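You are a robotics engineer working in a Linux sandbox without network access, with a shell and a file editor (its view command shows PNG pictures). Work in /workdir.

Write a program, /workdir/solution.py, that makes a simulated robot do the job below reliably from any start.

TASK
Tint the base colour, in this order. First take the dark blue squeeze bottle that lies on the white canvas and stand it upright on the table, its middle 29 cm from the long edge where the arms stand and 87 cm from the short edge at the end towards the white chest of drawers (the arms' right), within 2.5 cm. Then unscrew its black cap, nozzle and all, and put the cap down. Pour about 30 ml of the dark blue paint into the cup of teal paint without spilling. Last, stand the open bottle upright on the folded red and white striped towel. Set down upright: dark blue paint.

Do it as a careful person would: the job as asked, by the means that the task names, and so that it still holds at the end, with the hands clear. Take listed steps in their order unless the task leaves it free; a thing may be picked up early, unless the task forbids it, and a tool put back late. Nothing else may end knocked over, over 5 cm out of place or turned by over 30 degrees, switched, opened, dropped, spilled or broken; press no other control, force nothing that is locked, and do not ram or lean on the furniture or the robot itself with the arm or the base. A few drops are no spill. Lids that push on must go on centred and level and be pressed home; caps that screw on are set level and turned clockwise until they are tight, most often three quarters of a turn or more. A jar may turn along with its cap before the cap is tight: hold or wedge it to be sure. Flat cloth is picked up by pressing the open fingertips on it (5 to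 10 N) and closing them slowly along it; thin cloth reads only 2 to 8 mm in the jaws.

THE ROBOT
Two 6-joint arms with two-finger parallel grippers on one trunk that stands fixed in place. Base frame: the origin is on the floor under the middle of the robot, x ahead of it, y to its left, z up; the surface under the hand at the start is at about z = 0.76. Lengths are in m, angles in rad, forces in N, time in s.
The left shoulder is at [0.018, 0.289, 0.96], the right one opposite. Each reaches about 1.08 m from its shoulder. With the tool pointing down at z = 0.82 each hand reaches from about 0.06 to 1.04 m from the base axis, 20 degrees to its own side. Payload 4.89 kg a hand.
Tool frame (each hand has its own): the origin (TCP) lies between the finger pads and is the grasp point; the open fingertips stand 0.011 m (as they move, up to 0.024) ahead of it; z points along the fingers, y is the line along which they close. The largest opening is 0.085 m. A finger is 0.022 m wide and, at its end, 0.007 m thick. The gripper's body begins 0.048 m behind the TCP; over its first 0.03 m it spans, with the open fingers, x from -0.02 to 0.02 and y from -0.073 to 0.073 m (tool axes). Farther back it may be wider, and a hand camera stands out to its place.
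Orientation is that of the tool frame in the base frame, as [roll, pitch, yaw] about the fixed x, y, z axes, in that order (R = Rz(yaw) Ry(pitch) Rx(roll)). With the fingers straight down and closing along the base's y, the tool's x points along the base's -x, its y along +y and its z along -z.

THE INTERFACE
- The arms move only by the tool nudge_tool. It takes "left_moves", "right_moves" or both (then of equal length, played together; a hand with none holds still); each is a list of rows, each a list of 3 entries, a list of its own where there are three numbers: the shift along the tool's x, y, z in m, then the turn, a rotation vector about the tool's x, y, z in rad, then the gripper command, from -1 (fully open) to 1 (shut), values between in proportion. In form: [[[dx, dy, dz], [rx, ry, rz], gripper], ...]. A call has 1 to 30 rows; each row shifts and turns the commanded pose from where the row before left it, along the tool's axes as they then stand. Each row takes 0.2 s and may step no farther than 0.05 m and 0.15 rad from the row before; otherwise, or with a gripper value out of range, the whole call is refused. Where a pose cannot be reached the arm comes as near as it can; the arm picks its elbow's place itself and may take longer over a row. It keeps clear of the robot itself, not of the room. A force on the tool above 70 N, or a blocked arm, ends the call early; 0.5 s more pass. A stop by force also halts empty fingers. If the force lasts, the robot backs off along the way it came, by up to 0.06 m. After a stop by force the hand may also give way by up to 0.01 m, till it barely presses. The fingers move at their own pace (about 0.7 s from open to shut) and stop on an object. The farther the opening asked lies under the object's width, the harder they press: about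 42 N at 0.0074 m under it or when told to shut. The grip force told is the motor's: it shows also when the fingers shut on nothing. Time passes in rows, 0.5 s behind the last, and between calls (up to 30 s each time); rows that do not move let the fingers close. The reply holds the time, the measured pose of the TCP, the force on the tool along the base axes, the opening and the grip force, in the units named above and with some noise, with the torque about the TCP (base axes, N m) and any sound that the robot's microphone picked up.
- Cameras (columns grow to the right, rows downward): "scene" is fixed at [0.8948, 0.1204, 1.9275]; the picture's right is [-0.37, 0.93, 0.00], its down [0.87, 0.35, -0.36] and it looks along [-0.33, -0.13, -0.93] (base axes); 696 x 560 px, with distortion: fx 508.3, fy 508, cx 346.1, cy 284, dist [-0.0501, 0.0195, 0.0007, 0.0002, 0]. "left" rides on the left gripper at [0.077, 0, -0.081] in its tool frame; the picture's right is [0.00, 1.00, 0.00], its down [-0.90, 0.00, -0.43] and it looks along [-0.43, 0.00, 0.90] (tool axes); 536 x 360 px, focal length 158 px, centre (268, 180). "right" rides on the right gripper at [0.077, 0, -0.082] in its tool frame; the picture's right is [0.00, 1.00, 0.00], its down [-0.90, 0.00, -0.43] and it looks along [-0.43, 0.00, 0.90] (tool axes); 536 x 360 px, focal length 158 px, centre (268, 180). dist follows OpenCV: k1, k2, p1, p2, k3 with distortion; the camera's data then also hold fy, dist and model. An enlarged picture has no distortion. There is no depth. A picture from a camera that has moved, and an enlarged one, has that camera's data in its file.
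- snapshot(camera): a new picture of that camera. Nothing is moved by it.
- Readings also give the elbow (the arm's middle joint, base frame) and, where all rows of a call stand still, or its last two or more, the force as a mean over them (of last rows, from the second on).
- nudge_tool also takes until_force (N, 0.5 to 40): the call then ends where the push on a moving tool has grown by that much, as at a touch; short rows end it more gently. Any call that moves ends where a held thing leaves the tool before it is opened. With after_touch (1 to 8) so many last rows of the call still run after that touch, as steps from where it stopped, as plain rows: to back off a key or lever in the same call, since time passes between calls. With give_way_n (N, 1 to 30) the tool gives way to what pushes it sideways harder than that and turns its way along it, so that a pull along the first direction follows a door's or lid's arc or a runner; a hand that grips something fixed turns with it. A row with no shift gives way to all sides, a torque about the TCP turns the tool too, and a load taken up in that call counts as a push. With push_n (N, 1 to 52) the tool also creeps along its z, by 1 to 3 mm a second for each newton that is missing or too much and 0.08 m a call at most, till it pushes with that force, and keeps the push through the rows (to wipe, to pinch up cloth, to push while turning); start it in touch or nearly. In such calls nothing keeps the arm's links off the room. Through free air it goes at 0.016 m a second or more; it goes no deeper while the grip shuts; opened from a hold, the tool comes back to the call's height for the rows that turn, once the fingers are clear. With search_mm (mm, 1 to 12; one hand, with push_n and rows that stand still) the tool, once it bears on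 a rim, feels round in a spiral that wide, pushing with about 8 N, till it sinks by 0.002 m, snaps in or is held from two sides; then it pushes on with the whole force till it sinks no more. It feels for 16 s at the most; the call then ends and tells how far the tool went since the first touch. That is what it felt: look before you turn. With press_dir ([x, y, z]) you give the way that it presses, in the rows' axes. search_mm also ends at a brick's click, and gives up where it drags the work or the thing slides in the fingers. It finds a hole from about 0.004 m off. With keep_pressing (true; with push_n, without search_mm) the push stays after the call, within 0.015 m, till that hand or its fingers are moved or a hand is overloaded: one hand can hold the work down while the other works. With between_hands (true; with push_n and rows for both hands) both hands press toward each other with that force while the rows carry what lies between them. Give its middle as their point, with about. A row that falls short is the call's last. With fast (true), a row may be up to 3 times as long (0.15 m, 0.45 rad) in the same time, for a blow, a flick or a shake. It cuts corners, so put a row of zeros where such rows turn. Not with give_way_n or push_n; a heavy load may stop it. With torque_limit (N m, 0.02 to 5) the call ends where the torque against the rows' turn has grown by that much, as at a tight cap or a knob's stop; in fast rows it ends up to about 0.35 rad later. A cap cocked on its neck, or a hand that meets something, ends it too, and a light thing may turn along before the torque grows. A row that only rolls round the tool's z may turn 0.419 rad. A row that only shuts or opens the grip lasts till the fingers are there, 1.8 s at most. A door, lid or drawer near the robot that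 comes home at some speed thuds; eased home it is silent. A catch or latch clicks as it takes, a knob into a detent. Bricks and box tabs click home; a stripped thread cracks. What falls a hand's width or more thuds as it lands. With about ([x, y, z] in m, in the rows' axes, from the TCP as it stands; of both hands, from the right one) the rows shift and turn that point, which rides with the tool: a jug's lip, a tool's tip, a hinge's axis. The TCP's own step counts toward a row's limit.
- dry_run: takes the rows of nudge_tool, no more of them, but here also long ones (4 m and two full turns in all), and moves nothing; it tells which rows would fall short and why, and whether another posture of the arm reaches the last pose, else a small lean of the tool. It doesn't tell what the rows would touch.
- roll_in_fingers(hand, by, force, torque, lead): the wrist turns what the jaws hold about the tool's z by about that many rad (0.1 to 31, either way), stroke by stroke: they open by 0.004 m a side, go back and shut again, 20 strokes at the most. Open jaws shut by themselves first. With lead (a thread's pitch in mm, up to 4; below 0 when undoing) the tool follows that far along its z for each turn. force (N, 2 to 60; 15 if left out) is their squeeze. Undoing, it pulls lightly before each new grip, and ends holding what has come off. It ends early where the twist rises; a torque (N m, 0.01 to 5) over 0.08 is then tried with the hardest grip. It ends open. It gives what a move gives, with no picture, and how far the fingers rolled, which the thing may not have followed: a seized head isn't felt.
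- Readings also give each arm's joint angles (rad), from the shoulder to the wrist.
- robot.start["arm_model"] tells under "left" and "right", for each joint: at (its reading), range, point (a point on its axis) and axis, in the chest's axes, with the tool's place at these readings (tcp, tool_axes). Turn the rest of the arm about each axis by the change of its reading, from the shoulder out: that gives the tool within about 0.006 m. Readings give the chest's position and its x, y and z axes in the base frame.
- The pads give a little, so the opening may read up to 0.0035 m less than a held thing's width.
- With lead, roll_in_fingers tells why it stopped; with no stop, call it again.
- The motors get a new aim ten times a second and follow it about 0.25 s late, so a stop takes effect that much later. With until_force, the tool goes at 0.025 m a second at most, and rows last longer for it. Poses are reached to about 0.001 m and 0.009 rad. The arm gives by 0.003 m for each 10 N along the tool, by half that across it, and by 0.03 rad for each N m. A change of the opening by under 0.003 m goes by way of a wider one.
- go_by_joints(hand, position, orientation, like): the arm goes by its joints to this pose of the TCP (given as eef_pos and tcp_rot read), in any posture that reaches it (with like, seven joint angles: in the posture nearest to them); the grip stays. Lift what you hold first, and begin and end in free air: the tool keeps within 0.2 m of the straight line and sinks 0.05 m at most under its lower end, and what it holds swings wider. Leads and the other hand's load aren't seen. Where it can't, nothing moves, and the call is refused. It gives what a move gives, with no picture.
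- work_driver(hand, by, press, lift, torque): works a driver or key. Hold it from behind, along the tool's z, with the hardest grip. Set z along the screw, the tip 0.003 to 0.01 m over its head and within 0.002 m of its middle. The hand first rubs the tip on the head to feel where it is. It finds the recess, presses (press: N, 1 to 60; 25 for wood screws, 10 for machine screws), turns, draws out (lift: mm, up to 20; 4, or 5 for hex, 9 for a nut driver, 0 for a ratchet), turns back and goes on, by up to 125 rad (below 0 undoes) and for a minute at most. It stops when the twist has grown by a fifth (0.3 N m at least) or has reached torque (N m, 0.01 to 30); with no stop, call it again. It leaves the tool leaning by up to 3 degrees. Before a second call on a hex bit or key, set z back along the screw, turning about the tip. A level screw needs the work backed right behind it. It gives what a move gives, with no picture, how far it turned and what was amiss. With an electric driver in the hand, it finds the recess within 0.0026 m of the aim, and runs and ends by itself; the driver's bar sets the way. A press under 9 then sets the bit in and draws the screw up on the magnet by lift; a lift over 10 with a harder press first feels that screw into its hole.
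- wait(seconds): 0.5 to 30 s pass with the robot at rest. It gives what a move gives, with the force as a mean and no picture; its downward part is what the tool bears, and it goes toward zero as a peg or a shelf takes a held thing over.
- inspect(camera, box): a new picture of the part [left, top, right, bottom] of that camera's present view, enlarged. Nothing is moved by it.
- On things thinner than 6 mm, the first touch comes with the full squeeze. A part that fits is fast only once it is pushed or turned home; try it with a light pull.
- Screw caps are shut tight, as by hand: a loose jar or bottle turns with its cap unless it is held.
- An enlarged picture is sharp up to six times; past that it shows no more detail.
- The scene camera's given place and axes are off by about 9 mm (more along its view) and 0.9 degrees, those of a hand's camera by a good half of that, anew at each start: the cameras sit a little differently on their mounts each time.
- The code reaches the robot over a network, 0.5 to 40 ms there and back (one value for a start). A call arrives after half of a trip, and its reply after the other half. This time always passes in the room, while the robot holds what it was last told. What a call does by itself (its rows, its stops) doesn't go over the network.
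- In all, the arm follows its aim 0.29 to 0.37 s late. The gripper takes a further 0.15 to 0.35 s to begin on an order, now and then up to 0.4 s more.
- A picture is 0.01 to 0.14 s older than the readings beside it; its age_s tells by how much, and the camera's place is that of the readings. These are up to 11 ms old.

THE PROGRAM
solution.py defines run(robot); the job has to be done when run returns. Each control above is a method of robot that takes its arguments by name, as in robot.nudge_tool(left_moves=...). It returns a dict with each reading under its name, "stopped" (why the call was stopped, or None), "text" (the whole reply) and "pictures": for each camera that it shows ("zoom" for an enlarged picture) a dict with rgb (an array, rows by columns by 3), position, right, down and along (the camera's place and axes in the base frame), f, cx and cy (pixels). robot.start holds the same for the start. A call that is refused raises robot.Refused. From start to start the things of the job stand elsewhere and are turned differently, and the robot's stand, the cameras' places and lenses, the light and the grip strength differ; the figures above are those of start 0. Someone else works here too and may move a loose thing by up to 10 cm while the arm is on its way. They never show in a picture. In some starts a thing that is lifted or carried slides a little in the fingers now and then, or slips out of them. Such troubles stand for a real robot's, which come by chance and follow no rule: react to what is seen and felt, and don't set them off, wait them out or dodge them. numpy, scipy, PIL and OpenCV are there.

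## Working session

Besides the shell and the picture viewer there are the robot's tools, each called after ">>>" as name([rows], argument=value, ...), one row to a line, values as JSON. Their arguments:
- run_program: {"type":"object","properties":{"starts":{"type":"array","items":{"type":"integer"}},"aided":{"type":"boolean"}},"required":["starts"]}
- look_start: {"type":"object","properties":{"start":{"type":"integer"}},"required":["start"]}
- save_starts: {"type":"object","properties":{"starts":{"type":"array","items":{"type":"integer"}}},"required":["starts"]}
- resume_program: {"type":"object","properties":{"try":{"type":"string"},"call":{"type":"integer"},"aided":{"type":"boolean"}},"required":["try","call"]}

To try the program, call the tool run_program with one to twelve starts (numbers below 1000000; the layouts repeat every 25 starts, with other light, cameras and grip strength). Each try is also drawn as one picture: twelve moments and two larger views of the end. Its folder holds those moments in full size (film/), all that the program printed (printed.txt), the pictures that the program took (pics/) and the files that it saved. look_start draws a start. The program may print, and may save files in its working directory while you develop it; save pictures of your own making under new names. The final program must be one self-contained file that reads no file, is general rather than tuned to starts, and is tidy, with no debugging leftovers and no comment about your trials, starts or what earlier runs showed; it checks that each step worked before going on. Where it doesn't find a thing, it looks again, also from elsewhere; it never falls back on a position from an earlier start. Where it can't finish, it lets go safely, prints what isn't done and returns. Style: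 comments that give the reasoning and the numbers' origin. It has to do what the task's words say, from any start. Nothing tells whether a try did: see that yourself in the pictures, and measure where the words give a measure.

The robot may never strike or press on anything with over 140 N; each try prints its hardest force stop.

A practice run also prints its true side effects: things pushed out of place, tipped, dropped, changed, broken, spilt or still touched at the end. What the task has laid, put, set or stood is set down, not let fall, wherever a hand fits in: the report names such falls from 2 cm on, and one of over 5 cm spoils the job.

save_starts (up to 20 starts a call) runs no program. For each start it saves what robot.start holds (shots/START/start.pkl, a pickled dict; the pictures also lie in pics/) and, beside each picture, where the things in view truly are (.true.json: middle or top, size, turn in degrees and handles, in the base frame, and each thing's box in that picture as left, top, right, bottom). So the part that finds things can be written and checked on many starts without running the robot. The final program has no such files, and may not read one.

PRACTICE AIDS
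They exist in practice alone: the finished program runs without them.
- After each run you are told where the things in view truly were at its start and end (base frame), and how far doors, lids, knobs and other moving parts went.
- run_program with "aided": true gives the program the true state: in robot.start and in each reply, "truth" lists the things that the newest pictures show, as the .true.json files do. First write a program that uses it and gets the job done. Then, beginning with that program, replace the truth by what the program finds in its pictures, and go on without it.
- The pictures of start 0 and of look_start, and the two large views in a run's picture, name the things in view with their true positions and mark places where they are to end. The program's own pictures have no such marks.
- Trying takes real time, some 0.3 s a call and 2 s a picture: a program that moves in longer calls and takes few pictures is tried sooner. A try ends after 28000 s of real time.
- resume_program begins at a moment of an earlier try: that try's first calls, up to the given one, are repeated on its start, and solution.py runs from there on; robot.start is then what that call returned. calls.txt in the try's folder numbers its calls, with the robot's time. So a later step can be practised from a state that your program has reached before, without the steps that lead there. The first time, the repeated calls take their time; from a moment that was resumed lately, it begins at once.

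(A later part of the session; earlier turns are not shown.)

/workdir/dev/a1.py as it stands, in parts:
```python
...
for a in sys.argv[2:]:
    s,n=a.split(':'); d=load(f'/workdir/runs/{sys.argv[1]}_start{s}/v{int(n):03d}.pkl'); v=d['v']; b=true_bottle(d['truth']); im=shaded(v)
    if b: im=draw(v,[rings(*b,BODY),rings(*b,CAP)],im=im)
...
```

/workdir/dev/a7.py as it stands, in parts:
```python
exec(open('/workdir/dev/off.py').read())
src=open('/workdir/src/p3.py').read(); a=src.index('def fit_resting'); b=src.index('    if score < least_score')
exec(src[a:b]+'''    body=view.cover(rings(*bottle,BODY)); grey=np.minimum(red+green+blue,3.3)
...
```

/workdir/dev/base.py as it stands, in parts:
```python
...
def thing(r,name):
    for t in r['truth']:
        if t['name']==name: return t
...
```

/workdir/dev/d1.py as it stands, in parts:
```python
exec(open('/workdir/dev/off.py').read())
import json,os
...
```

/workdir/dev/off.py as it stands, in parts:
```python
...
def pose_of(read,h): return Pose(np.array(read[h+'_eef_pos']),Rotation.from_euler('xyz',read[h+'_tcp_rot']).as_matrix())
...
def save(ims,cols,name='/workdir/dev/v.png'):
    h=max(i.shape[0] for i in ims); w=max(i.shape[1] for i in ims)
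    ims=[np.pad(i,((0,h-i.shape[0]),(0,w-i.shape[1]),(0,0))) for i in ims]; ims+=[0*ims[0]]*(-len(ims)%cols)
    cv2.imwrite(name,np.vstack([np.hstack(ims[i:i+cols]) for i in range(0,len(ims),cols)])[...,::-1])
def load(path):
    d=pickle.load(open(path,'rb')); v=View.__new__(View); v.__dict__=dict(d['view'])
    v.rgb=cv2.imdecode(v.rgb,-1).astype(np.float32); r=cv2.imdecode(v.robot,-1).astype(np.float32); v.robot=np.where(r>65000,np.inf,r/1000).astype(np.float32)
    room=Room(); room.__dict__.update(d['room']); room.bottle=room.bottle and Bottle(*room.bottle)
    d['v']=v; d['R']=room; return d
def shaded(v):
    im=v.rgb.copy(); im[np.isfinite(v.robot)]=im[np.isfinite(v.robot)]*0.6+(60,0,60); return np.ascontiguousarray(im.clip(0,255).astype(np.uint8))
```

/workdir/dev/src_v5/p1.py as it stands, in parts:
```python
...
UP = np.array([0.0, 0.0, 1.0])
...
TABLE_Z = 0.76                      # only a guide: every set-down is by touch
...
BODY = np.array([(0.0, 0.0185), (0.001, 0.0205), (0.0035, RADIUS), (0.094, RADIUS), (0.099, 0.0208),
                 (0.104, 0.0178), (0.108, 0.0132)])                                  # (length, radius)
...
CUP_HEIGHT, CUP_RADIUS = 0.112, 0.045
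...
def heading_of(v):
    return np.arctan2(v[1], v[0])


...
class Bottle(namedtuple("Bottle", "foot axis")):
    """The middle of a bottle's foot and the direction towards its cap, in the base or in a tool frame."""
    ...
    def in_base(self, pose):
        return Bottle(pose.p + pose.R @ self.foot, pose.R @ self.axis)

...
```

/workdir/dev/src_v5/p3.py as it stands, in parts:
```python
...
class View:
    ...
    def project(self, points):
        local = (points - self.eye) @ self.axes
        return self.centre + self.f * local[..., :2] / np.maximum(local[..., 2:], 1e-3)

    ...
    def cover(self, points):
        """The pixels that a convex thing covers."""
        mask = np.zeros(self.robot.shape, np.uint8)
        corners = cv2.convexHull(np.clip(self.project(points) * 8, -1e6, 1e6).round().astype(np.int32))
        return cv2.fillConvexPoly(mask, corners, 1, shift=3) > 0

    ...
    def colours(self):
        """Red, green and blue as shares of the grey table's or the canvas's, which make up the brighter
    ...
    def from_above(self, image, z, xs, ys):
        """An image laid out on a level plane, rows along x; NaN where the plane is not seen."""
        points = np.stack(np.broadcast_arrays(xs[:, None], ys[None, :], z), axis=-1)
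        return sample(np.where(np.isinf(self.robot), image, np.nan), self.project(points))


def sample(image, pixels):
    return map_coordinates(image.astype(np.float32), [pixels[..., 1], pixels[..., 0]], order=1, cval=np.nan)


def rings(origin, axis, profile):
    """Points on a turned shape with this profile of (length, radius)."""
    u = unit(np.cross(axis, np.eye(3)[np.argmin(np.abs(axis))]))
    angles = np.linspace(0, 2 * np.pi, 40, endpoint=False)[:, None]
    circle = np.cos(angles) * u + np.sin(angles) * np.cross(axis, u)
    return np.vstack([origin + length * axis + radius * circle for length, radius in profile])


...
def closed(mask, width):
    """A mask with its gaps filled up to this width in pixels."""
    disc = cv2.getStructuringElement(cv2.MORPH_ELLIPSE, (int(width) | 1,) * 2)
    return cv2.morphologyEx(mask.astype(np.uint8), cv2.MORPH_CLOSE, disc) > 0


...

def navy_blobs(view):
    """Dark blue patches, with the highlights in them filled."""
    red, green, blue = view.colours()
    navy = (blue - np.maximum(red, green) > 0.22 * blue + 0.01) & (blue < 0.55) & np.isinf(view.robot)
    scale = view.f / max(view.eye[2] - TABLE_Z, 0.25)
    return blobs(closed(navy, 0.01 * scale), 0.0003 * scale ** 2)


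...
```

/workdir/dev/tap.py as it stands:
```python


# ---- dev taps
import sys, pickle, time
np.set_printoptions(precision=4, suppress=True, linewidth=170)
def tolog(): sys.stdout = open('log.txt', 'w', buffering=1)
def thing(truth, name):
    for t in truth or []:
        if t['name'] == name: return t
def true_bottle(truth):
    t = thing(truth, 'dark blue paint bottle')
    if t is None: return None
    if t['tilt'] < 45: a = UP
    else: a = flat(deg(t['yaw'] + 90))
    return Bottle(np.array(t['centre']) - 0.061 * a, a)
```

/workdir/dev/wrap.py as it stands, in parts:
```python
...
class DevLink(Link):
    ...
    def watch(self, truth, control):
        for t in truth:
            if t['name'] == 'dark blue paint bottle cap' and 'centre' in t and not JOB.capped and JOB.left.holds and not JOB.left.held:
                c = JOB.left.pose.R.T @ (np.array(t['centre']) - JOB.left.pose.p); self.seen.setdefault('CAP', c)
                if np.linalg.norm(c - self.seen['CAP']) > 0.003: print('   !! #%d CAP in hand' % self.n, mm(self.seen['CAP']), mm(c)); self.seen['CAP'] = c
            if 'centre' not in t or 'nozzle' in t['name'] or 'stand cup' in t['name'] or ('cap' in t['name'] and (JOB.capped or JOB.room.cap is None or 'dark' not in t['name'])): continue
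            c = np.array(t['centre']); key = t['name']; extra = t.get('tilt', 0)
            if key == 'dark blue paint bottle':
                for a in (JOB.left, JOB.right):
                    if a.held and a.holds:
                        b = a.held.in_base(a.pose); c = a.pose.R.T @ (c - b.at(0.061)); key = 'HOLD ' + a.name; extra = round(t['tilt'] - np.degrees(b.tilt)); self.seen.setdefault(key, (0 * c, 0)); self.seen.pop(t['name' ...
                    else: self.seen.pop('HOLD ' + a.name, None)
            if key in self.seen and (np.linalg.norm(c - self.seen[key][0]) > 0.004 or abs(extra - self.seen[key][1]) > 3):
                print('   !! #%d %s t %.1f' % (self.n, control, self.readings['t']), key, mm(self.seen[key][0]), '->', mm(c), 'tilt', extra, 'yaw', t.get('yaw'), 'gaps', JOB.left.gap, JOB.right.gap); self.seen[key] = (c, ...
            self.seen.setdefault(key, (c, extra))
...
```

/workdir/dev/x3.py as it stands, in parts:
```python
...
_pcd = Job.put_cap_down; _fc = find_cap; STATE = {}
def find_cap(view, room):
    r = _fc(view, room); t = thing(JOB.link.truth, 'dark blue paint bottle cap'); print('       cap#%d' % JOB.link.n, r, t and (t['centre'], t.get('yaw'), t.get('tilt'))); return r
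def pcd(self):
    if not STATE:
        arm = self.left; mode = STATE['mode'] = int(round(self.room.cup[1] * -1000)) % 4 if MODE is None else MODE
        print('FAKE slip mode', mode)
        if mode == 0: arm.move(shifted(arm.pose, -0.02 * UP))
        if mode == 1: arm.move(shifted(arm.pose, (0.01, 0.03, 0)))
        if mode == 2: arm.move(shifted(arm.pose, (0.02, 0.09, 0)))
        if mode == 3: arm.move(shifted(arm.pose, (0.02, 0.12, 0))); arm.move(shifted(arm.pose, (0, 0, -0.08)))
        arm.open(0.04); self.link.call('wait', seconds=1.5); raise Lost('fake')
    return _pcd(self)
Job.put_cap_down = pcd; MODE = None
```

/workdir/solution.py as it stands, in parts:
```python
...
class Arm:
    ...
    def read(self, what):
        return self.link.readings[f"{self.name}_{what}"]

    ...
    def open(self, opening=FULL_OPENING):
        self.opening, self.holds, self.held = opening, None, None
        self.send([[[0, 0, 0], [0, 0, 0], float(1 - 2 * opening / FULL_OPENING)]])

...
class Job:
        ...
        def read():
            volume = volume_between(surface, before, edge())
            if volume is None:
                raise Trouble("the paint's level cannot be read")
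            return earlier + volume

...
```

```bash
cd /workdir; cat > dev/d4.py <<'EOF'
exec(open('/workdir/dev/off.py').read())
ims=[]
for a in sys.argv[2:]:
    s,n=a.split(':'); d=load(f'/workdir/runs/{sys.argv[1]}_start{s}/v{int(n):03d}.pkl'); v=d['v']; im=shaded(v)
    cv2.putText(im,a+' '+' '.join(d['who']),(4,14),0,.45,(255,0,0)); ims.append(im); print(a,v.eye,v.f,d['R'].canvas_edge,d['R'].mark)
save(ims,3 if len(ims)>4 else 2)
EOF
ls runs/025_start202/*.pkl | tail -40 | xargs -n1 basename | tr '\n' ' '; python3 dev/d4.py 025 201:84 201:86 205:83 205:85 204:84 209:97; sed -n 1376,1412p runs/025_start209/solution.py
```

```text
v016.pkl v017.pkl v019.pkl v021.pkl v023.pkl v024.pkl v026.pkl v027.pkl v028.pkl v029.pkl v031.pkl v039.pkl v043.pkl v044.pkl v045.pkl v047.pkl v053.pkl v057.pkl v058.pkl v059.pkl v060.pkl v062.pkl v083.pkl v085.pkl v087.pkl v100.pkl v102.pkl v114.pkl v115.pkl v119.pkl v120.pkl v121.pkl v123.pkl v124.pkl v127.pkl v131.pkl v134.pkl v135.pkl v139.pkl v140.pkl 201:84 [0.5746 0.1498 1.0984] 158.0 0.7968368212548256 [0.6635 0.0047 0.76  ]
201:86 [0.6252 0.0253 0.9922] 600.5 0.7968368212548256 [0.6635 0.0047 0.76  ]
205:83 [0.5748 0.1944 1.1057] 158.0 0.7976565020037768 [0.665  0.0511 0.76  ]
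205:85 [0.6151 0.1379 1.0008] 622.6 0.7976565020037768 [0.665  0.0511 0.76  ]
204:84 [0.5726 0.1547 1.0974] 158.0 0.7969974681609091 [0.6626 0.0053 0.76  ]
209:97 [0.5784 0.1603 1.1071] 158.0 0.7986749211129278 [0.6666 0.0037 0.76  ]
                    return
        arm.holds = None
        raise Trouble("the cap does not come off")

    def regain_cap(self):
        """Takes the cap up after it has slipped out: off the table, or else off the neck, onto which it may
        have dropped back. Tells whether the left hand has it."""
        arm, room = self.left, self.room

        def seen(place, distance, points=None):
            return self.overlook(arm, place, distance) and find_cap(self.look_past_bottle(arm, points), room)

        fallen = None
        for offset in ((0.0, 0.15, 0), (-0.15, 0.0, 0), (0.0, -0.15, 0)):
            fallen = fallen or seen(room.mark + offset, 0.36)
        if fallen:
            fallen = seen(fallen[0], 0.25, rings(fallen[0], UP, [(0.0, 0.06)])) or fallen
        if (fallen or self.right.held) and self.grip_cap(fallen):
            arm.move(shifted(arm.pose, 0.04 * UP), step=0.005, ease=False)
            return True
        room.cap = fallen[0] if fallen else None
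        self.draw_back()
        return False

    def put_cap_down(self):
        arm, room = self.left, self.room
        if not (arm.holds or self.regain_cap()):
            print("The cap has slipped out of the fingers and could not be taken up again.")
            return
        neck = self.right.bottle.at(MOUTH) if self.right.held else room.mark

        def plans():
            for place in room.patches(room.mark + (0.03, 0.13, 0), 0.025):
                across = arm.trace([Pose(at_height(place, arm.pose.p[2]), arm.pose.R)], skip=("other",))
                for heading in fanned(heading_of(arm.pose.R[:, 1]) - np.pi / 2, deg(60), 3) * (apart(place, neck) > 0.11):
                    pose = Pose(place + self.CAP_HANG * UP, pointing(heading, np.pi / 2))
                    way = arm.route(shifted(pose, 0.025 * UP), across)
```

View /workdir/dev/v.png

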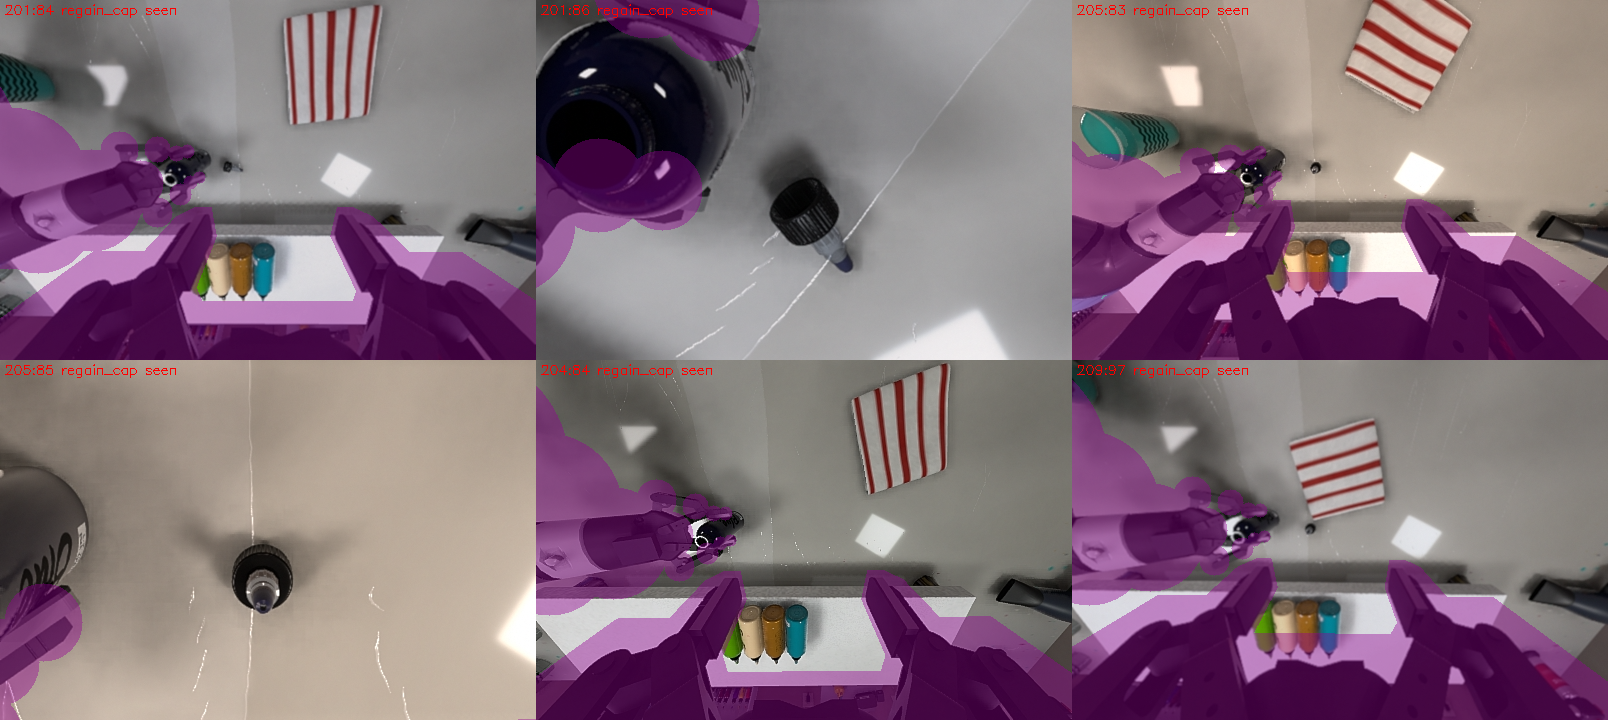

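```bash
cd /workdir; python3 - <<'EOF'
p='src/p3.py'; s=open(p).read()
old='def navy_blobs(view):'
new='''def find_cap(view, room):
    """A fallen cap, or None: the place of its collar, a black spot 24 mm wide with nothing dark or hidden round
    it, and the heading of the darkest point 26 mm from there, which is the nozzle's tip if it lies on its side."""
    def share(mask, inner, outer):
        away = cell * np.hypot(*np.mgrid[-15:16, -15:16])
        ring = (away >= inner) & (away < outer)
        return cv2.filter2D(mask.astype(np.float32), -1, ring / ring.sum())

    brightness, cell = view.colours().max(axis=0), 0.0015
    xs, ys = np.arange(room.long_edge, room.canvas_edge, cell), room.mark[1] + np.arange(-0.4, 0.5, cell)
    above = view.from_above(brightness, TABLE_Z + 0.012, xs, ys)
    score = share(above < 0.35, 0.0, 0.012) - 2 * share(~(above > 0.35), 0.017, 0.022)
    if score.max() < 0.45:
        return None
    i, j = np.unravel_index(score.argmax(), score.shape)
    place = np.array([xs[i], ys[j], TABLE_Z])
    around = rings(place, UP, [(0.004, 0.024), (0.004, 0.028)])
    return place, heading_of(around[np.nan_to_num(sample(brightness, view.project(around)), nan=1).argmin()] - place)


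'''+old
open(p,'w').write(s.replace(old,new,1))
EOF
cat > dev/d5.py <<'EOF'
exec(open('/workdir/dev/off.py').read())
import inspect
src=open('/workdir/src/p3.py').read(); src=src[src.index('def find_cap'):src.index('def navy_blobs')].replace('    if score.max() < 0.45','    S[0]=score.max()\n    if score.max() < 0.45'); S=[0]; exec(src)
neg=[]
for p in sorted(sum((glob.glob(g) for g in sys.argv[1:]),[])):
    d=load(p); v=d['v']; R=d['R']
    if R.canvas_edge is None or d['arm'] is None: continue
    if not ('seen' in d['who'] or 'locate' in d['who'] or 'glance' in d['who'] or 'spot' in d['who'] or 'pick_up_cap' in d['who']): continue
    for h,b in d['held'].items():
        if b: R.bottle=Bottle(*b).in_base(pose_of(d['read'],h))
    if R.bottle: v.robot[v.cover(rings(*R.bottle, BODY + (0, 0.004)))] = 0
    r=find_cap(v,R); t=d['truth'] and thing(d['truth'],'dark blue paint bottle cap')
    if 'seen' in d['who'] or r is not None:
        print(p[-21:],d['who'],round(float(S[0]),2),r and (r[0][:2].round(3),round(np.degrees(r[1]))), t and (t['centre'],t['yaw']+90,t['tilt']), R.cap is not None and R.cap[:2].round(3), int(v.f))
    else: neg.append(round(float(S[0]),2))
print(sorted(neg)[-15:],len(neg))
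EOF
python3 dev/d5.py 'runs/025_*/v*.pkl' 'runs/03[12]_*/v*.pkl'
```

```text
025_start201/v024.pkl ['<genexpr>', 'spot'] 0.51 (array([0.796, 0.443]), 45) None False 158
025_start201/v027.pkl ['<genexpr>', 'spot'] 0.53 (array([0.793, 0.457]), 63) ([0.933, -0.042, 0.87], -2.0, 90) False 158
025_start201/v029.pkl ['glance', 'glance'] 0.59 (array([0.373, 0.328]), 153) ([0.933, -0.042, 0.87], -2.0, 90) False 296
025_start201/v030.pkl ['glance', 'glance'] 0.66 (array([ 0.373, -0.257]), -153) ([0.933, -0.042, 0.87], -2.0, 90) False 748
025_start201/v045.pkl ['glance', 'glance'] 0.58 (array([0.373, 0.325]), 144) ([0.656, 0.046, 0.782], 40.0, 90) False 295
025_start201/v046.pkl ['glance', 'glance'] 0.63 (array([ 0.373, -0.256]), -135) ([0.656, 0.046, 0.782], 40.0, 90) False 748
025_start201/v060.pkl ['glance', 'glance'] 0.59 (array([0.373, 0.263]), 90) ([0.663, 0.005, 0.878], 76.0, 0) False 294
025_start201/v061.pkl ['glance', 'glance'] 0.5 (array([ 0.373, -0.257]), -135) ([0.663, 0.005, 0.878], 76.0, 0) False 748
025_start201/v084.pkl ['regain_cap', 'seen'] 0.64 (array([0.675, 0.062]), 72) ([0.677, 0.064, 0.773], 66.0, 108) False 158
025_start201/v086.pkl ['regain_cap', 'seen'] 0.95 (array([0.675, 0.061]), 72) ([0.677, 0.064, 0.773], 66.0, 108) False 600
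025_start201/v090.pkl ['glance', 'glance'] 0.77 (array([0.676, 0.064]), -54) ([0.677, 0.064, 0.773], 66.0, 108) [0.676 0.063] 291
025_start201/v091.pkl ['glance', 'glance'] 0.53 (array([ 0.373, -0.254]), -144) ([0.677, 0.064, 0.773], 66.0, 108) [0.676 0.063] 756
025_start201/v103.pkl ['glance', 'glance'] 0.6 (array([0.678, 0.059]), -45) ([0.677, 0.064, 0.773], 66.0, 108) [0.676 0.063] 359
025_start201/v110.pkl ['glance', 'glance'] 0.62 (array([0.679, 0.059]), -63) ([0.677, 0.064, 0.773], 66.0, 108) [0.676 0.063] 359
025_start201/v115.pkl ['glance', 'glance'] 0.59 (array([0.678, 0.059]), -54) ([0.677, 0.064, 0.773], 66.0, 108) [0.676 0.063] 359
025_start202/v017.pkl ['glance', 'glance'] 0.5 (array([0.847, 0.438]), 63) ([0.983, -0.042, 0.87], -2.0, 90) False 158
025_start202/v019.pkl ['survey', 'locate'] 0.6 (array([ 0.424, -0.21 ]), 81) ([0.983, -0.042, 0.87], -2.0, 90) False 158
025_start202/v021.pkl ['<genexpr>', 'spot'] 0.6 (array([ 0.424, -0.078]), -126) ([0.983, -0.042, 0.87], -2.0, 90) False 158
025_start202/v023.pkl ['<genexpr>', 'spot'] 0.69 (array([0.845, 0.44 ]), 9) None False 158
025_start202/v028.pkl ['glance', 'glance'] 0.51 (array([ 0.644, -0.249]), -90) ([0.983, -0.042, 0.87], -2.0, 90) False 240
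025_start202/v029.pkl ['glance', 'glance'] 0.55 (array([ 0.638, -0.199]), -99) ([0.983, -0.042, 0.87], -2.0, 90) False 742
025_start202/v044.pkl ['glance', 'glance'] 0.57 (array([ 0.643, -0.252]), -90) ([0.702, 0.045, 0.782], 40.0, 90) False 241
025_start202/v083.pkl ['regain_cap', 'seen'] 0.21 None ([0.715, 0.002, 0.881], 16.0, 0) False 158
025_start202/v085.pkl ['regain_cap', 'seen'] 0.43 None ([0.715, 0.002, 0.881], 16.0, 0) False 158
025_start202/v087.pkl ['regain_cap', 'seen'] 0.08 None ([0.715, 0.002, 0.881], 16.0, 0) False 158
025_start202/v100.pkl ['regain_cap', 'seen'] 0.39 None ([0.745, 0.13, 0.767], -12.0, 0) False 158
025_start202/v102.pkl ['regain_cap', 'seen'] 0.7 (array([0.742, 0.128]), -117) ([0.745, 0.13, 0.767], -12.0, 0) False 624
025_start202/v114.pkl ['glance', 'glance'] 0.62 (array([ 0.644, -0.253]), -90) ([0.748, 0.132, 0.767], -11.0, 0) [0.744 0.132] 241
025_start202/v127.pkl ['glance', 'glance'] 0.89 (array([0.737, 0.144]), -36) ([0.748, 0.132, 0.767], -11.0, 0) [0.744 0.132] 369
025_start202/v135.pkl ['glance', 'glance'] 0.86 (array([0.739, 0.144]), -45) ([0.748, 0.132, 0.767], -11.0, 0) [0.744 0.132] 369
025_start202/v140.pkl ['glance', 'glance'] 0.87 (array([0.739, 0.143]), -45) ([0.748, 0.132, 0.767], -11.0, 0) [0.744 0.132] 369
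025_start204/v022.pkl ['<genexpr>', 'spot'] 0.53 (array([0.794, 0.457]), 9) None False 158
025_start204/v024.pkl ['<genexpr>', 'spot'] 0.51 (array([ 0.793, -0.356]), 0) None False 158
025_start204/v027.pkl ['<genexpr>', 'spot'] 0.84 (array([0.796, 0.45 ]), 72) ([0.933, -0.042, 0.87], -2.0, 90) False 158
025_start204/v029.pkl ['glance', 'glance'] 0.85 (array([0.796, 0.465]), 9) ([0.933, -0.042, 0.87], -2.0, 90) False 234
025_start204/v030.pkl ['glance', 'glance'] 0.46 (array([ 0.427, -0.362]), -99) ([0.933, -0.042, 0.87], -2.0, 90) False 846
025_start204/v045.pkl ['glance', 'glance'] 0.51 (array([ 0.428, -0.363]), -99) ([0.653, 0.049, 0.782], 40.0, 90) False 234
025_start204/v060.pkl ['glance', 'glance'] 0.51 (array([ 0.427, -0.369]), -99) ([0.663, 0.006, 0.878], 53.0, 0) False 234
025_start204/v061.pkl ['glance', 'glance'] 0.54 (array([ 0.427, -0.362]), -99) ([0.663, 0.006, 0.878], 53.0, 0) False 846
025_start204/v084.pkl ['regain_cap', 'seen'] 0.16 None ([0.731, -0.04, 0.773], -39.0, 108) False 158
025_start204/v086.pkl ['regain_cap', 'seen'] 0.25 None ([0.731, -0.04, 0.773], -39.0, 108) False 158
025_start204/v088.pkl ['regain_cap', 'seen'] 0.54 (array([ 0.733, -0.338]), -126) ([0.731, -0.04, 0.773], -39.0, 108) False 158
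025_start204/v097.pkl ['glance', 'glance'] 0.46 (array([0.373, 0.27 ]), 108) ([0.731, -0.04, 0.773], -39.0, 108) False 233
025_start204/v098.pkl ['glance', 'glance'] 0.47 (array([ 0.434, -0.339]), -108) ([0.731, -0.04, 0.773], -39.0, 108) False 846
025_start204/v115.pkl ['glance', 'glance'] 0.46 (array([0.454, 0.282]), 9) ([0.731, -0.04, 0.773], -39.0, 108) False 360
025_start205/v019.pkl ['survey', 'locate'] 0.6 (array([ 0.375, -0.047]), -81) ([0.933, 0.008, 0.87], -2.0, 90) False 158
025_start205/v021.pkl ['<genexpr>', 'spot'] 0.59 (array([ 0.375, -0.176]), 126) ([0.933, 0.008, 0.87], -2.0, 90) False 158
025_start205/v023.pkl ['<genexpr>', 'spot'] 0.74 (array([0.796, 0.49 ]), 9) None False 158
025_start205/v029.pkl ['glance', 'glance'] 0.45 (array([0.375, 0.338]), 117) ([0.933, 0.008, 0.87], -2.0, 90) False 290
025_start205/v030.pkl ['glance', 'glance'] 0.57 (array([ 0.594, -0.131]), -108) ([0.933, 0.008, 0.87], -2.0, 90) False 736
025_start205/v044.pkl ['glance', 'glance'] 0.45 (array([0.375, 0.338]), 117) ([0.659, 0.094, 0.782], 40.0, 90) False 290
025_start205/v083.pkl ['regain_cap', 'seen'] 0.42 None ([0.684, 0.14, 0.767], -9.0, 0) False 158
025_start205/v085.pkl ['regain_cap', 'seen'] 0.73 (array([0.681, 0.14 ]), -117) ([0.684, 0.14, 0.767], -9.0, 0) False 622
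025_start205/v089.pkl ['glance', 'glance'] 0.46 (array([0.676, 0.152]), -63) ([0.684, 0.14, 0.767], -9.0, 0) [0.679 0.14 ] 290
025_start205/v090.pkl ['glance', 'glance'] 0.58 (array([ 0.627, -0.128]), -63) ([0.684, 0.14, 0.767], -9.0, 0) [0.679 0.14 ] 736
025_start205/v102.pkl ['glance', 'glance'] 0.88 (array([0.676, 0.157]), -36) ([0.684, 0.14, 0.767], -9.0, 0) [0.679 0.14 ] 365
025_start205/v107.pkl ['glance', 'glance'] 0.86 (array([0.675, 0.157]), -36) ([0.684, 0.14, 0.767], -9.0, 0) [0.679 0.14 ] 365
025_start205/v112.pkl ['glance', 'glance'] 0.86 (array([0.675, 0.157]), -36) ([0.684, 0.14, 0.767], -9.0, 0) [0.679 0.14 ] 365
025_start207/v020.pkl ['survey', 'locate'] 0.53 (array([ 0.379, -0.277]), 144) None False 158
025_start207/v029.pkl ['glance', 'glance'] 0.87 (array([0.799, 0.515]), 9) ([0.933, 0.008, 0.87], -2.0, 90) False 241
025_start207/v030.pkl ['glance', 'glance'] 0.49 (array([ 0.525, -0.312]), -90) ([0.933, 0.008, 0.87], -2.0, 90) False 855
025_start207/v085.pkl ['regain_cap', 'seen'] 0.08 None ([0.67, 0.055, 0.881], 12.0, 0) False 158
025_start207/v087.pkl ['regain_cap', 'seen'] 0.4 None ([0.67, 0.055, 0.881], 12.0, 0) False 158
025_start207/v089.pkl ['regain_cap', 'seen'] 0.59 (array([ 0.541, -0.307]), -81) ([0.67, 0.055, 0.881], 12.0, 0) False 158
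025_start207/v101.pkl ['glance', 'glance'] 0.54 (array([ 0.564, -0.348]), -72) ([0.7, 0.18, 0.767], 12.0, 0) [0.698 0.182] 241
025_start207/v102.pkl ['glance', 'glance'] 0.72 (array([ 0.528, -0.304]), -90) ([0.7, 0.18, 0.767], 12.0, 0) [0.698 0.182] 855
025_start207/v114.pkl ['glance', 'glance'] 0.87 (array([0.693, 0.189]), -45) None [0.698 0.182] 366
025_start207/v118.pkl ['glance', 'glance'] 0.87 (array([0.691, 0.189]), -45) ([0.7, 0.18, 0.767], 12.0, 0) [0.698 0.182] 366
025_start207/v124.pkl ['glance', 'glance'] 0.85 (array([0.691, 0.189]), -45) ([0.7, 0.18, 0.767], 12.0, 0) [0.698 0.182] 366
025_start209/v017.pkl ['glance', 'glance'] 0.59 (array([0.798, 0.445]), 81) ([0.933, -0.042, 0.87], -2.0, 90) False 158
025_start209/v024.pkl ['<genexpr>', 'spot'] 0.97 (array([0.798, 0.451]), 36) None False 158
025_start209/v030.pkl ['glance', 'glance'] 0.49 (array([ 0.414, -0.272]), -108) ([0.933, -0.042, 0.87], -2.0, 90) False 748
025_start209/v046.pkl ['glance', 'glance'] 0.56 (array([ 0.435, -0.263]), -135) ([0.657, -0.015, 0.782], 40.0, 90) False 748
025_start209/v067.pkl ['<genexpr>', 'spot'] 0.79 (array([0.798, 0.453]), 0) ([0.667, 0.004, 0.878], 61.0, 0) False 158
025_start209/v073.pkl ['<genexpr>', 'spot'] 0.94 (array([0.798, 0.451]), 0) ([0.667, 0.004, 0.878], 61.0, 0) False 158
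025_start209/v076.pkl ['glance', 'glance'] 0.48 (array([ 0.419, -0.267]), -117) ([0.667, 0.004, 0.878], 61.0, 0) False 748
025_start209/v097.pkl ['regain_cap', 'seen'] 0.35 None ([0.686, 0.095, 0.767], 60.0, 0) False 158
025_start209/v099.pkl ['regain_cap', 'seen'] 0.61 (array([ 0.413, -0.306]), -18) ([0.686, 0.095, 0.767], 60.0, 0) False 158
025_start209/v101.pkl ['regain_cap', 'seen'] 0.56 (array([ 0.729, -0.345]), -126) ([0.686, 0.095, 0.767], 60.0, 0) False 158
025_start209/v109.pkl ['glance', 'glance'] 0.51 (array([ 0.621, -0.051]), 0) ([0.686, 0.095, 0.767], 60.0, 0) False 397
025_start209/v122.pkl ['glance', 'glance'] 0.58 (array([0.68 , 0.096]), -63) ([0.686, 0.095, 0.767], 60.0, 0) False 366
025_start209/v126.pkl ['glance', 'glance'] 0.58 (array([0.681, 0.094]), -63) ([0.686, 0.095, 0.767], 60.0, 0) False 366
025_start209/v132.pkl ['glance', 'glance'] 0.6 (array([0.681, 0.096]), -72) ([0.686, 0.095, 0.767], 60.0, 0) False 366
031_start312/v023.pkl ['survey', 'locate'] 0.57 (array([ 0.375, -0.137]), -99) None False 158
031_start312/v024.pkl ['glance', 'glance'] 0.53 (array([0.375, 0.319]), 144) None False 323
031_start312/v025.pkl ['glance', 'glance'] 0.61 (array([ 0.5  , -0.303]), -108) None False 791
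031_start312/v039.pkl ['glance', 'glance'] 0.5 (array([0.375, 0.318]), 144) None False 323
031_start312/v040.pkl ['glance', 'glance'] 0.54 (array([ 0.504, -0.294]), -108) None False 791
031_start312/v054.pkl ['glance', 'glance'] 0.49 (array([0.375, 0.319]), 144) None False 323
031_start312/v077.pkl ['glance', 'glance'] 0.77 (array([0.692, 0.13 ]), -36) None [0.694 0.132] 324
031_start313/v023.pkl ['survey', 'locate'] 0.54 (array([ 0.325, -0.087]), -90) None False 158
031_start313/v024.pkl ['glance', 'glance'] 0.87 (array([0.746, 0.515]), 9) None False 249
031_start313/v025.pkl ['glance', 'glance'] 0.58 (array([ 0.391, -0.318]), -99) None False 846
031_start313/v040.pkl ['glance', 'glance'] 0.54 (array([0.325, 0.374]), 153) None False 249
031_start313/v041.pkl ['glance', 'glance'] 0.49 (array([ 0.392, -0.309]), -90) None False 846
031_start313/v054.pkl ['glance', 'glance'] 0.54 (array([0.325, 0.374]), 153) None False 249
031_start313/v078.pkl ['glance', 'glance'] 0.63 (array([0.638, 0.188]), -63) None [0.644 0.183] 248
031_start313/v079.pkl ['glance', 'glance'] 0.59 (array([ 0.391, -0.318]), 9) None [0.644 0.183] 846
031_start313/v084.pkl ['glance', 'glance'] 0.49 (array([ 0.4  , -0.348]), -81) None [0.644 0.183] 285
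031_start314/v019.pkl ['<genexpr>', 'spot'] 0.56 (array([ 0.472, -0.175]), -162) None False 158
031_start314/v021.pkl ['glance', 'glance'] 0.62 (array([ 0.472, -0.175]), -162) None False 158
031_start314/v024.pkl ['glance', 'glance'] 0.63 (array([ 0.471, -0.207]), -108) None False 178
031_start314/v025.pkl ['glance', 'glance'] 0.72 (array([ 0.375, -0.276]), 171) None False 729
031_start314/v040.pkl ['glance', 'glance'] 0.54 (array([0.376, 0.303]), 99) None False 177
031_start314/v041.pkl ['glance', 'glance'] 0.6 (array([ 0.375, -0.28 ]), 135) None False 729
031_start314/v055.pkl ['glance', 'glance'] 0.53 (array([0.375, 0.36 ]), 153) None False 177
031_start314/v079.pkl ['glance', 'glance'] 0.54 (array([0.375, 0.363]), 153) None [0.695 0.18 ] 181
031_start314/v080.pkl ['glance', 'glance'] 0.48 (array([ 0.375, -0.211]), -135) None [0.695 0.18 ] 729
031_start314/v087.pkl ['<genexpr>', 'spot'] 0.6 (array([0.375, 0.077]), -81) None [0.695 0.18 ] 158
031_start314/v090.pkl ['<genexpr>', 'spot'] 0.84 (array([0.687, 0.176]), 45) None [0.695 0.18 ] 158
031_start314/v092.pkl ['glance', 'glance'] 0.6 (array([ 0.471, -0.205]), -108) None [0.695 0.18 ] 181
031_start314/v093.pkl ['glance', 'glance'] 0.65 (array([ 0.375, -0.204]), 171) None [0.695 0.18 ] 729
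031_start314/v101.pkl ['glance', 'glance'] 0.5 (array([0.376, 0.359]), 153) None [0.695 0.18 ] 182
031_start314/v102.pkl ['glance', 'glance'] 0.48 (array([ 0.375, -0.21 ]), 162) None [0.695 0.18 ] 729
031_start315/v022.pkl ['survey', 'locate'] 0.54 (array([ 0.427, -0.174]), 108) None False 158
031_start315/v023.pkl ['glance', 'glance'] 0.96 (array([0.85 , 0.473]), 9) None False 274
031_start315/v024.pkl ['glance', 'glance'] 0.84 (array([ 0.85 , -0.321]), -18) None False 682
031_start315/v055.pkl ['glance', 'glance'] 0.79 (array([ 0.85 , -0.321]), -27) None False 682
031_start315/v079.pkl ['glance', 'glance'] 0.76 (array([0.742, 0.203]), -45) None [0.748 0.191] 276
031_start315/v080.pkl ['glance', 'glance'] 0.83 (array([ 0.85 , -0.319]), -27) None [0.748 0.191] 685
031_start316/v018.pkl ['<genexpr>', 'spot'] 0.5 (array([ 0.488, -0.349]), -144) None False 158
031_start316/v024.pkl ['glance', 'glance'] 0.58 (array([ 0.48 , -0.322]), -99) None False 861
031_start316/v039.pkl ['glance', 'glance'] 0.45 (array([0.377, 0.301]), 108) None False 309
031_start316/v040.pkl ['glance', 'glance'] 0.49 (array([ 0.48 , -0.319]), -99) None False 861
031_start316/v079.pkl ['glance', 'glance'] 0.68 (array([0.69 , 0.188]), -63) None [0.696 0.181] 305
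031_start316/v080.pkl ['glance', 'glance'] 0.58 (array([ 0.479, -0.32 ]), 0) None [0.696 0.181] 861
031_start317/v018.pkl ['<genexpr>', 'spot'] 0.88 (array([0.746, 0.504]), 81) None False 158
031_start317/v020.pkl ['glance', 'glance'] 0.82 (array([0.746, 0.504]), 81) None False 158
031_start317/v023.pkl ['survey', 'locate'] 0.46 (array([ 0.325, -0.213]), 135) None False 158
031_start317/v024.pkl ['glance', 'glance'] 0.65 (array([0.746, 0.514]), 18) None False 176
031_start317/v025.pkl ['glance', 'glance'] 0.61 (array([ 0.371, -0.251]), -117) None False 791
031_start317/v040.pkl ['glance', 'glance'] 0.6 (array([ 0.376, -0.249]), -99) None False 176
031_start317/v055.pkl ['glance', 'glance'] 0.5 (array([ 0.371, -0.296]), -108) None False 176
031_start317/v079.pkl ['glance', 'glance'] 0.47 (array([0.632, 0.192]), -45) None [0.644 0.185] 177
031_start317/v084.pkl ['glance', 'glance'] 0.55 (array([ 0.746, -0.306]), -27) None [0.644 0.185] 275
032_start318/v022.pkl ['survey', 'locate'] 0.6 (array([ 0.426, -0.222]), 135) None False 158
032_start318/v024.pkl ['glance', 'glance'] 0.52 (array([ 0.589, -0.229]), -108) None False 723
032_start318/v077.pkl ['glance', 'glance'] 0.58 (array([0.738, 0.084]), -36) None [0.745 0.081] 273
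032_start319/v023.pkl ['glance', 'glance'] 0.61 (array([0.747, 0.459]), 18) None False 206
032_start319/v024.pkl ['glance', 'glance'] 0.52 (array([ 0.415, -0.271]), -117) None False 776
032_start319/v039.pkl ['glance', 'glance'] 0.65 (array([ 0.421, -0.262]), -99) None False 206
032_start319/v054.pkl ['glance', 'glance'] 0.59 (array([ 0.748, -0.352]), -27) None False 206
032_start319/v055.pkl ['glance', 'glance'] 0.57 (array([ 0.748, -0.358]), -72) None False 776
032_start319/v077.pkl ['glance', 'glance'] 0.56 (array([ 0.412, -0.319]), -99) None [0.648 0.132] 209
032_start319/v078.pkl ['glance', 'glance'] 0.73 (array([ 0.562, -0.072]), 36) None [0.648 0.132] 776
032_start319/v082.pkl ['glance', 'glance'] 0.5 (array([ 0.748, -0.36 ]), 9) None [0.648 0.132] 288
032_start320/v018.pkl ['<genexpr>', 'spot'] 0.94 (array([0.796, 0.492]), 72) None False 158
032_start320/v020.pkl ['glance', 'glance'] 0.99 (array([0.796, 0.494]), 63) None False 158
032_start320/v023.pkl ['survey', 'locate'] 0.46 (array([0.793, 0.497]), 0) None False 158
032_start320/v024.pkl ['glance', 'glance'] 0.53 (array([0.373, 0.363]), 144) None False 315
032_start320/v025.pkl ['glance', 'glance'] 0.54 (array([ 0.373, -0.207]), -117) None False 758
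032_start320/v040.pkl ['glance', 'glance'] 0.52 (array([0.373, 0.36 ]), 144) None False 315
032_start320/v041.pkl ['glance', 'glance'] 0.49 (array([ 0.373, -0.211]), -135) None False 758
032_start320/v054.pkl ['<genexpr>', 'spot'] 0.45 (array([ 0.374, -0.015]), 162) None False 158
032_start320/v056.pkl ['glance', 'glance'] 0.56 (array([0.373, 0.365]), 153) None False 315
032_start320/v057.pkl ['glance', 'glance'] 0.53 (array([ 0.43 , -0.204]), -117) None False 758
032_start320/v071.pkl ['glance', 'glance'] 0.54 (array([0.373, 0.36 ]), 144) None False 315
032_start320/v095.pkl ['glance', 'glance'] 0.55 (array([0.373, 0.362]), 144) None [0.694 0.181] 315
032_start321/v022.pkl ['survey', 'locate'] 0.54 (array([ 0.377, -0.147]), -81) None False 158
032_start321/v024.pkl ['glance', 'glance'] 0.58 (array([ 0.578, -0.297]), -90) None False 822
032_start321/v040.pkl ['glance', 'glance'] 0.6 (array([ 0.578, -0.297]), -90) None False 822
032_start321/v079.pkl ['glance', 'glance'] 0.75 (array([0.695, 0.136]), -36) None [0.697 0.13 ] 361
032_start322/v018.pkl ['<genexpr>', 'spot'] 0.54 (array([ 0.648, -0.43 ]), -81) None False 158
032_start322/v020.pkl ['glance', 'glance'] 0.52 (array([ 0.65, -0.43]), -81) None False 158
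032_start322/v022.pkl ['survey', 'locate'] 0.47 (array([ 0.422, -0.238]), -72) None False 158
032_start322/v024.pkl ['glance', 'glance'] 0.81 (array([ 0.422, -0.383]), -162) None False 900
032_start322/v040.pkl ['glance', 'glance'] 0.8 (array([ 0.422, -0.385]), -162) None False 891
032_start322/v056.pkl ['glance', 'glance'] 0.6 (array([ 0.422, -0.311]), -144) None False 900
032_start322/v079.pkl ['glance', 'glance'] 0.59 (array([ 0.422, -0.313]), -144) None [0.742 0.081] 900
032_start323/v024.pkl ['glance', 'glance'] 0.77 (array([ 0.423, -0.375]), -171) None False 830
032_start323/v040.pkl ['glance', 'glance'] 0.61 (array([ 0.423, -0.301]), -135) None False 830
032_start323/v052.pkl ['<genexpr>', 'spot'] 0.59 (array([0.423, 0.042]), -144) None False 158
032_start323/v055.pkl ['glance', 'glance'] 0.7 (array([ 0.423, -0.301]), -135) None False 830
032_start323/v070.pkl ['glance', 'glance'] 0.58 (array([ 0.423, -0.301]), -135) None False 830
032_start323/v093.pkl ['glance', 'glance'] 0.45 (array([0.62 , 0.033]), -72) None [0.623 0.023] 332
032_start323/v094.pkl ['glance', 'glance'] 0.63 (array([ 0.539, -0.379]), -108) None [0.623 0.023] 824
032_start324/v024.pkl ['glance', 'glance'] 0.56 (array([0.374, 0.305]), 162) None False 224
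032_start324/v025.pkl ['glance', 'glance'] 0.57 (array([ 0.374, -0.301]), -144) None False 798
032_start324/v039.pkl ['glance', 'glance'] 0.61 (array([ 0.443, -0.336]), -90) None False 224
032_start324/v054.pkl ['glance', 'glance'] 0.56 (array([ 0.44, -0.39]), -108) None False 224
032_start324/v077.pkl ['glance', 'glance'] 0.58 (array([0.374, 0.299]), 153) None [0.694 0.079] 228
[0.4, 0.4, 0.4, 0.41, 0.41, 0.41, 0.42, 0.42, 0.43, 0.43, 0.44, 0.44, 0.44, 0.45, 0.45] 111
```

```bash
cd /workdir; python3 - <<'EOF'
p='src/p3.py'; s=open(p).read()
a=s.index('    brightness, cell = view.colours().max(axis=0), 0.0015'); b=s.index('    i, j = np.unravel_index(score.argmax()')
s=s[:a]+'''    # The cup's pattern, the floor and the canvas's stands are dark too, so they are left out.
    cup = view.cover(rings(room.cup, UP, [(0.0, 0.04), (CUP_HEIGHT, 0.055)]))
    brightness, cell = np.where(cup, np.nan, view.colours().max(axis=0)), 0.0015
    xs = np.arange(room.long_edge + 0.03, room.canvas_edge - 0.03, cell)
    ys = room.mark[1] + np.arange(-0.4, 0.5, cell)
    above = view.from_above(brightness, TABLE_Z + 0.012, xs, ys)
    score = share(closed(above < 0.35, 0.012 / cell), 0.0, 0.012) - 2 * share(~(above > 0.35), 0.018, 0.022)
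    if score.max() < 0.5:
        return None
'''+s[b:]
open(p,'w').write(s)
EOF
sed -i "s/score.max() < 0.45/score.max() < 0.5/g; s/if R.canvas_edge is None or/if R.cup is None or/" dev/d5.py
sed -i "s/    if 'seen' in d\['who'\] or r is not None:/    if r is not None and R.cap is not None and apart(r[0],R.cap)<0.03: continue\n    if 'seen' in d['who'] or r is not None:/" dev/d5.py
python3 dev/d5.py 'runs/025_*/v*.pkl' 'runs/03[12]_*/v*.pkl' | cut -c1-150 | head -50
```

```text
025_start201/v084.pkl ['regain_cap', 'seen'] 0.65 (array([0.675, 0.062]), 72) ([0.677, 0.064, 0.773], 66.0, 108) False 158
025_start201/v086.pkl ['regain_cap', 'seen'] 0.99 (array([0.675, 0.062]), 72) ([0.677, 0.064, 0.773], 66.0, 108) False 600
025_start202/v059.pkl ['glance', 'glance'] 0.67 (array([ 0.817, -0.211]), -81) ([0.715, 0.002, 0.878], 12.0, 0) False 748
025_start202/v083.pkl ['regain_cap', 'seen'] 0.0 None ([0.715, 0.002, 0.881], 16.0, 0) False 158
025_start202/v085.pkl ['regain_cap', 'seen'] 0.0 None ([0.715, 0.002, 0.881], 16.0, 0) False 158
025_start202/v087.pkl ['regain_cap', 'seen'] 0.0 None ([0.715, 0.002, 0.881], 16.0, 0) False 158
025_start202/v100.pkl ['regain_cap', 'seen'] 0.4 None ([0.745, 0.13, 0.767], -12.0, 0) False 158
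025_start202/v102.pkl ['regain_cap', 'seen'] 0.97 (array([0.743, 0.128]), -117) ([0.745, 0.13, 0.767], -12.0, 0) False 624
025_start204/v084.pkl ['regain_cap', 'seen'] 0.0 None ([0.731, -0.04, 0.773], -39.0, 108) False 158
025_start204/v086.pkl ['regain_cap', 'seen'] 0.0 None ([0.731, -0.04, 0.773], -39.0, 108) False 158
025_start204/v088.pkl ['regain_cap', 'seen'] 0.82 (array([ 0.766, -0.321]), -135) ([0.731, -0.04, 0.773], -39.0, 108) False 158
025_start205/v060.pkl ['glance', 'glance'] 0.73 (array([ 0.766, -0.145]), -72) ([0.664, 0.051, 0.878], -12.0, 0) False 729
025_start205/v083.pkl ['regain_cap', 'seen'] 0.43 None ([0.684, 0.14, 0.767], -9.0, 0) False 158
025_start205/v085.pkl ['regain_cap', 'seen'] 0.99 (array([0.681, 0.14 ]), -117) ([0.684, 0.14, 0.767], -9.0, 0) False 622
025_start207/v085.pkl ['regain_cap', 'seen'] 0.0 None ([0.67, 0.055, 0.881], 12.0, 0) False 158
025_start207/v087.pkl ['regain_cap', 'seen'] 0.0 None ([0.67, 0.055, 0.881], 12.0, 0) False 158
025_start207/v089.pkl ['regain_cap', 'seen'] 0.0 None ([0.67, 0.055, 0.881], 12.0, 0) False 158
025_start209/v097.pkl ['regain_cap', 'seen'] 0.35 None ([0.686, 0.095, 0.767], 60.0, 0) False 158
025_start209/v099.pkl ['regain_cap', 'seen'] 0.52 (array([0.68, 0.09]), 9) ([0.686, 0.095, 0.767], 60.0, 0) False 158
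025_start209/v101.pkl ['regain_cap', 'seen'] 0.58 (array([ 0.729, -0.345]), -126) ([0.686, 0.095, 0.767], 60.0, 0) False 158
025_start209/v109.pkl ['glance', 'glance'] 0.51 (array([ 0.621, -0.051]), 0) ([0.686, 0.095, 0.767], 60.0, 0) False 397
025_start209/v122.pkl ['glance', 'glance'] 0.66 (array([0.68 , 0.096]), -63) ([0.686, 0.095, 0.767], 60.0, 0) False 366
025_start209/v126.pkl ['glance', 'glance'] 0.67 (array([0.681, 0.094]), -63) ([0.686, 0.095, 0.767], 60.0, 0) False 366
025_start209/v132.pkl ['glance', 'glance'] 0.68 (array([0.681, 0.096]), -72) ([0.686, 0.095, 0.767], 60.0, 0) False 366
031_start312/v055.pkl ['glance', 'glance'] 0.69 (array([ 0.768, -0.224]), -81) None False 791
032_start319/v078.pkl ['glance', 'glance'] 0.72 (array([ 0.562, -0.072]), 36) None [0.648 0.132] 776
032_start322/v056.pkl ['glance', 'glance'] 0.74 (array([ 0.816, -0.265]), 63) None False 900
[0.35, 0.36, 0.37, 0.37, 0.42, 0.43, 0.44, 0.45, 0.46, 0.46, 0.47, 0.48, 0.49, 0.49, 0.49] 205
```

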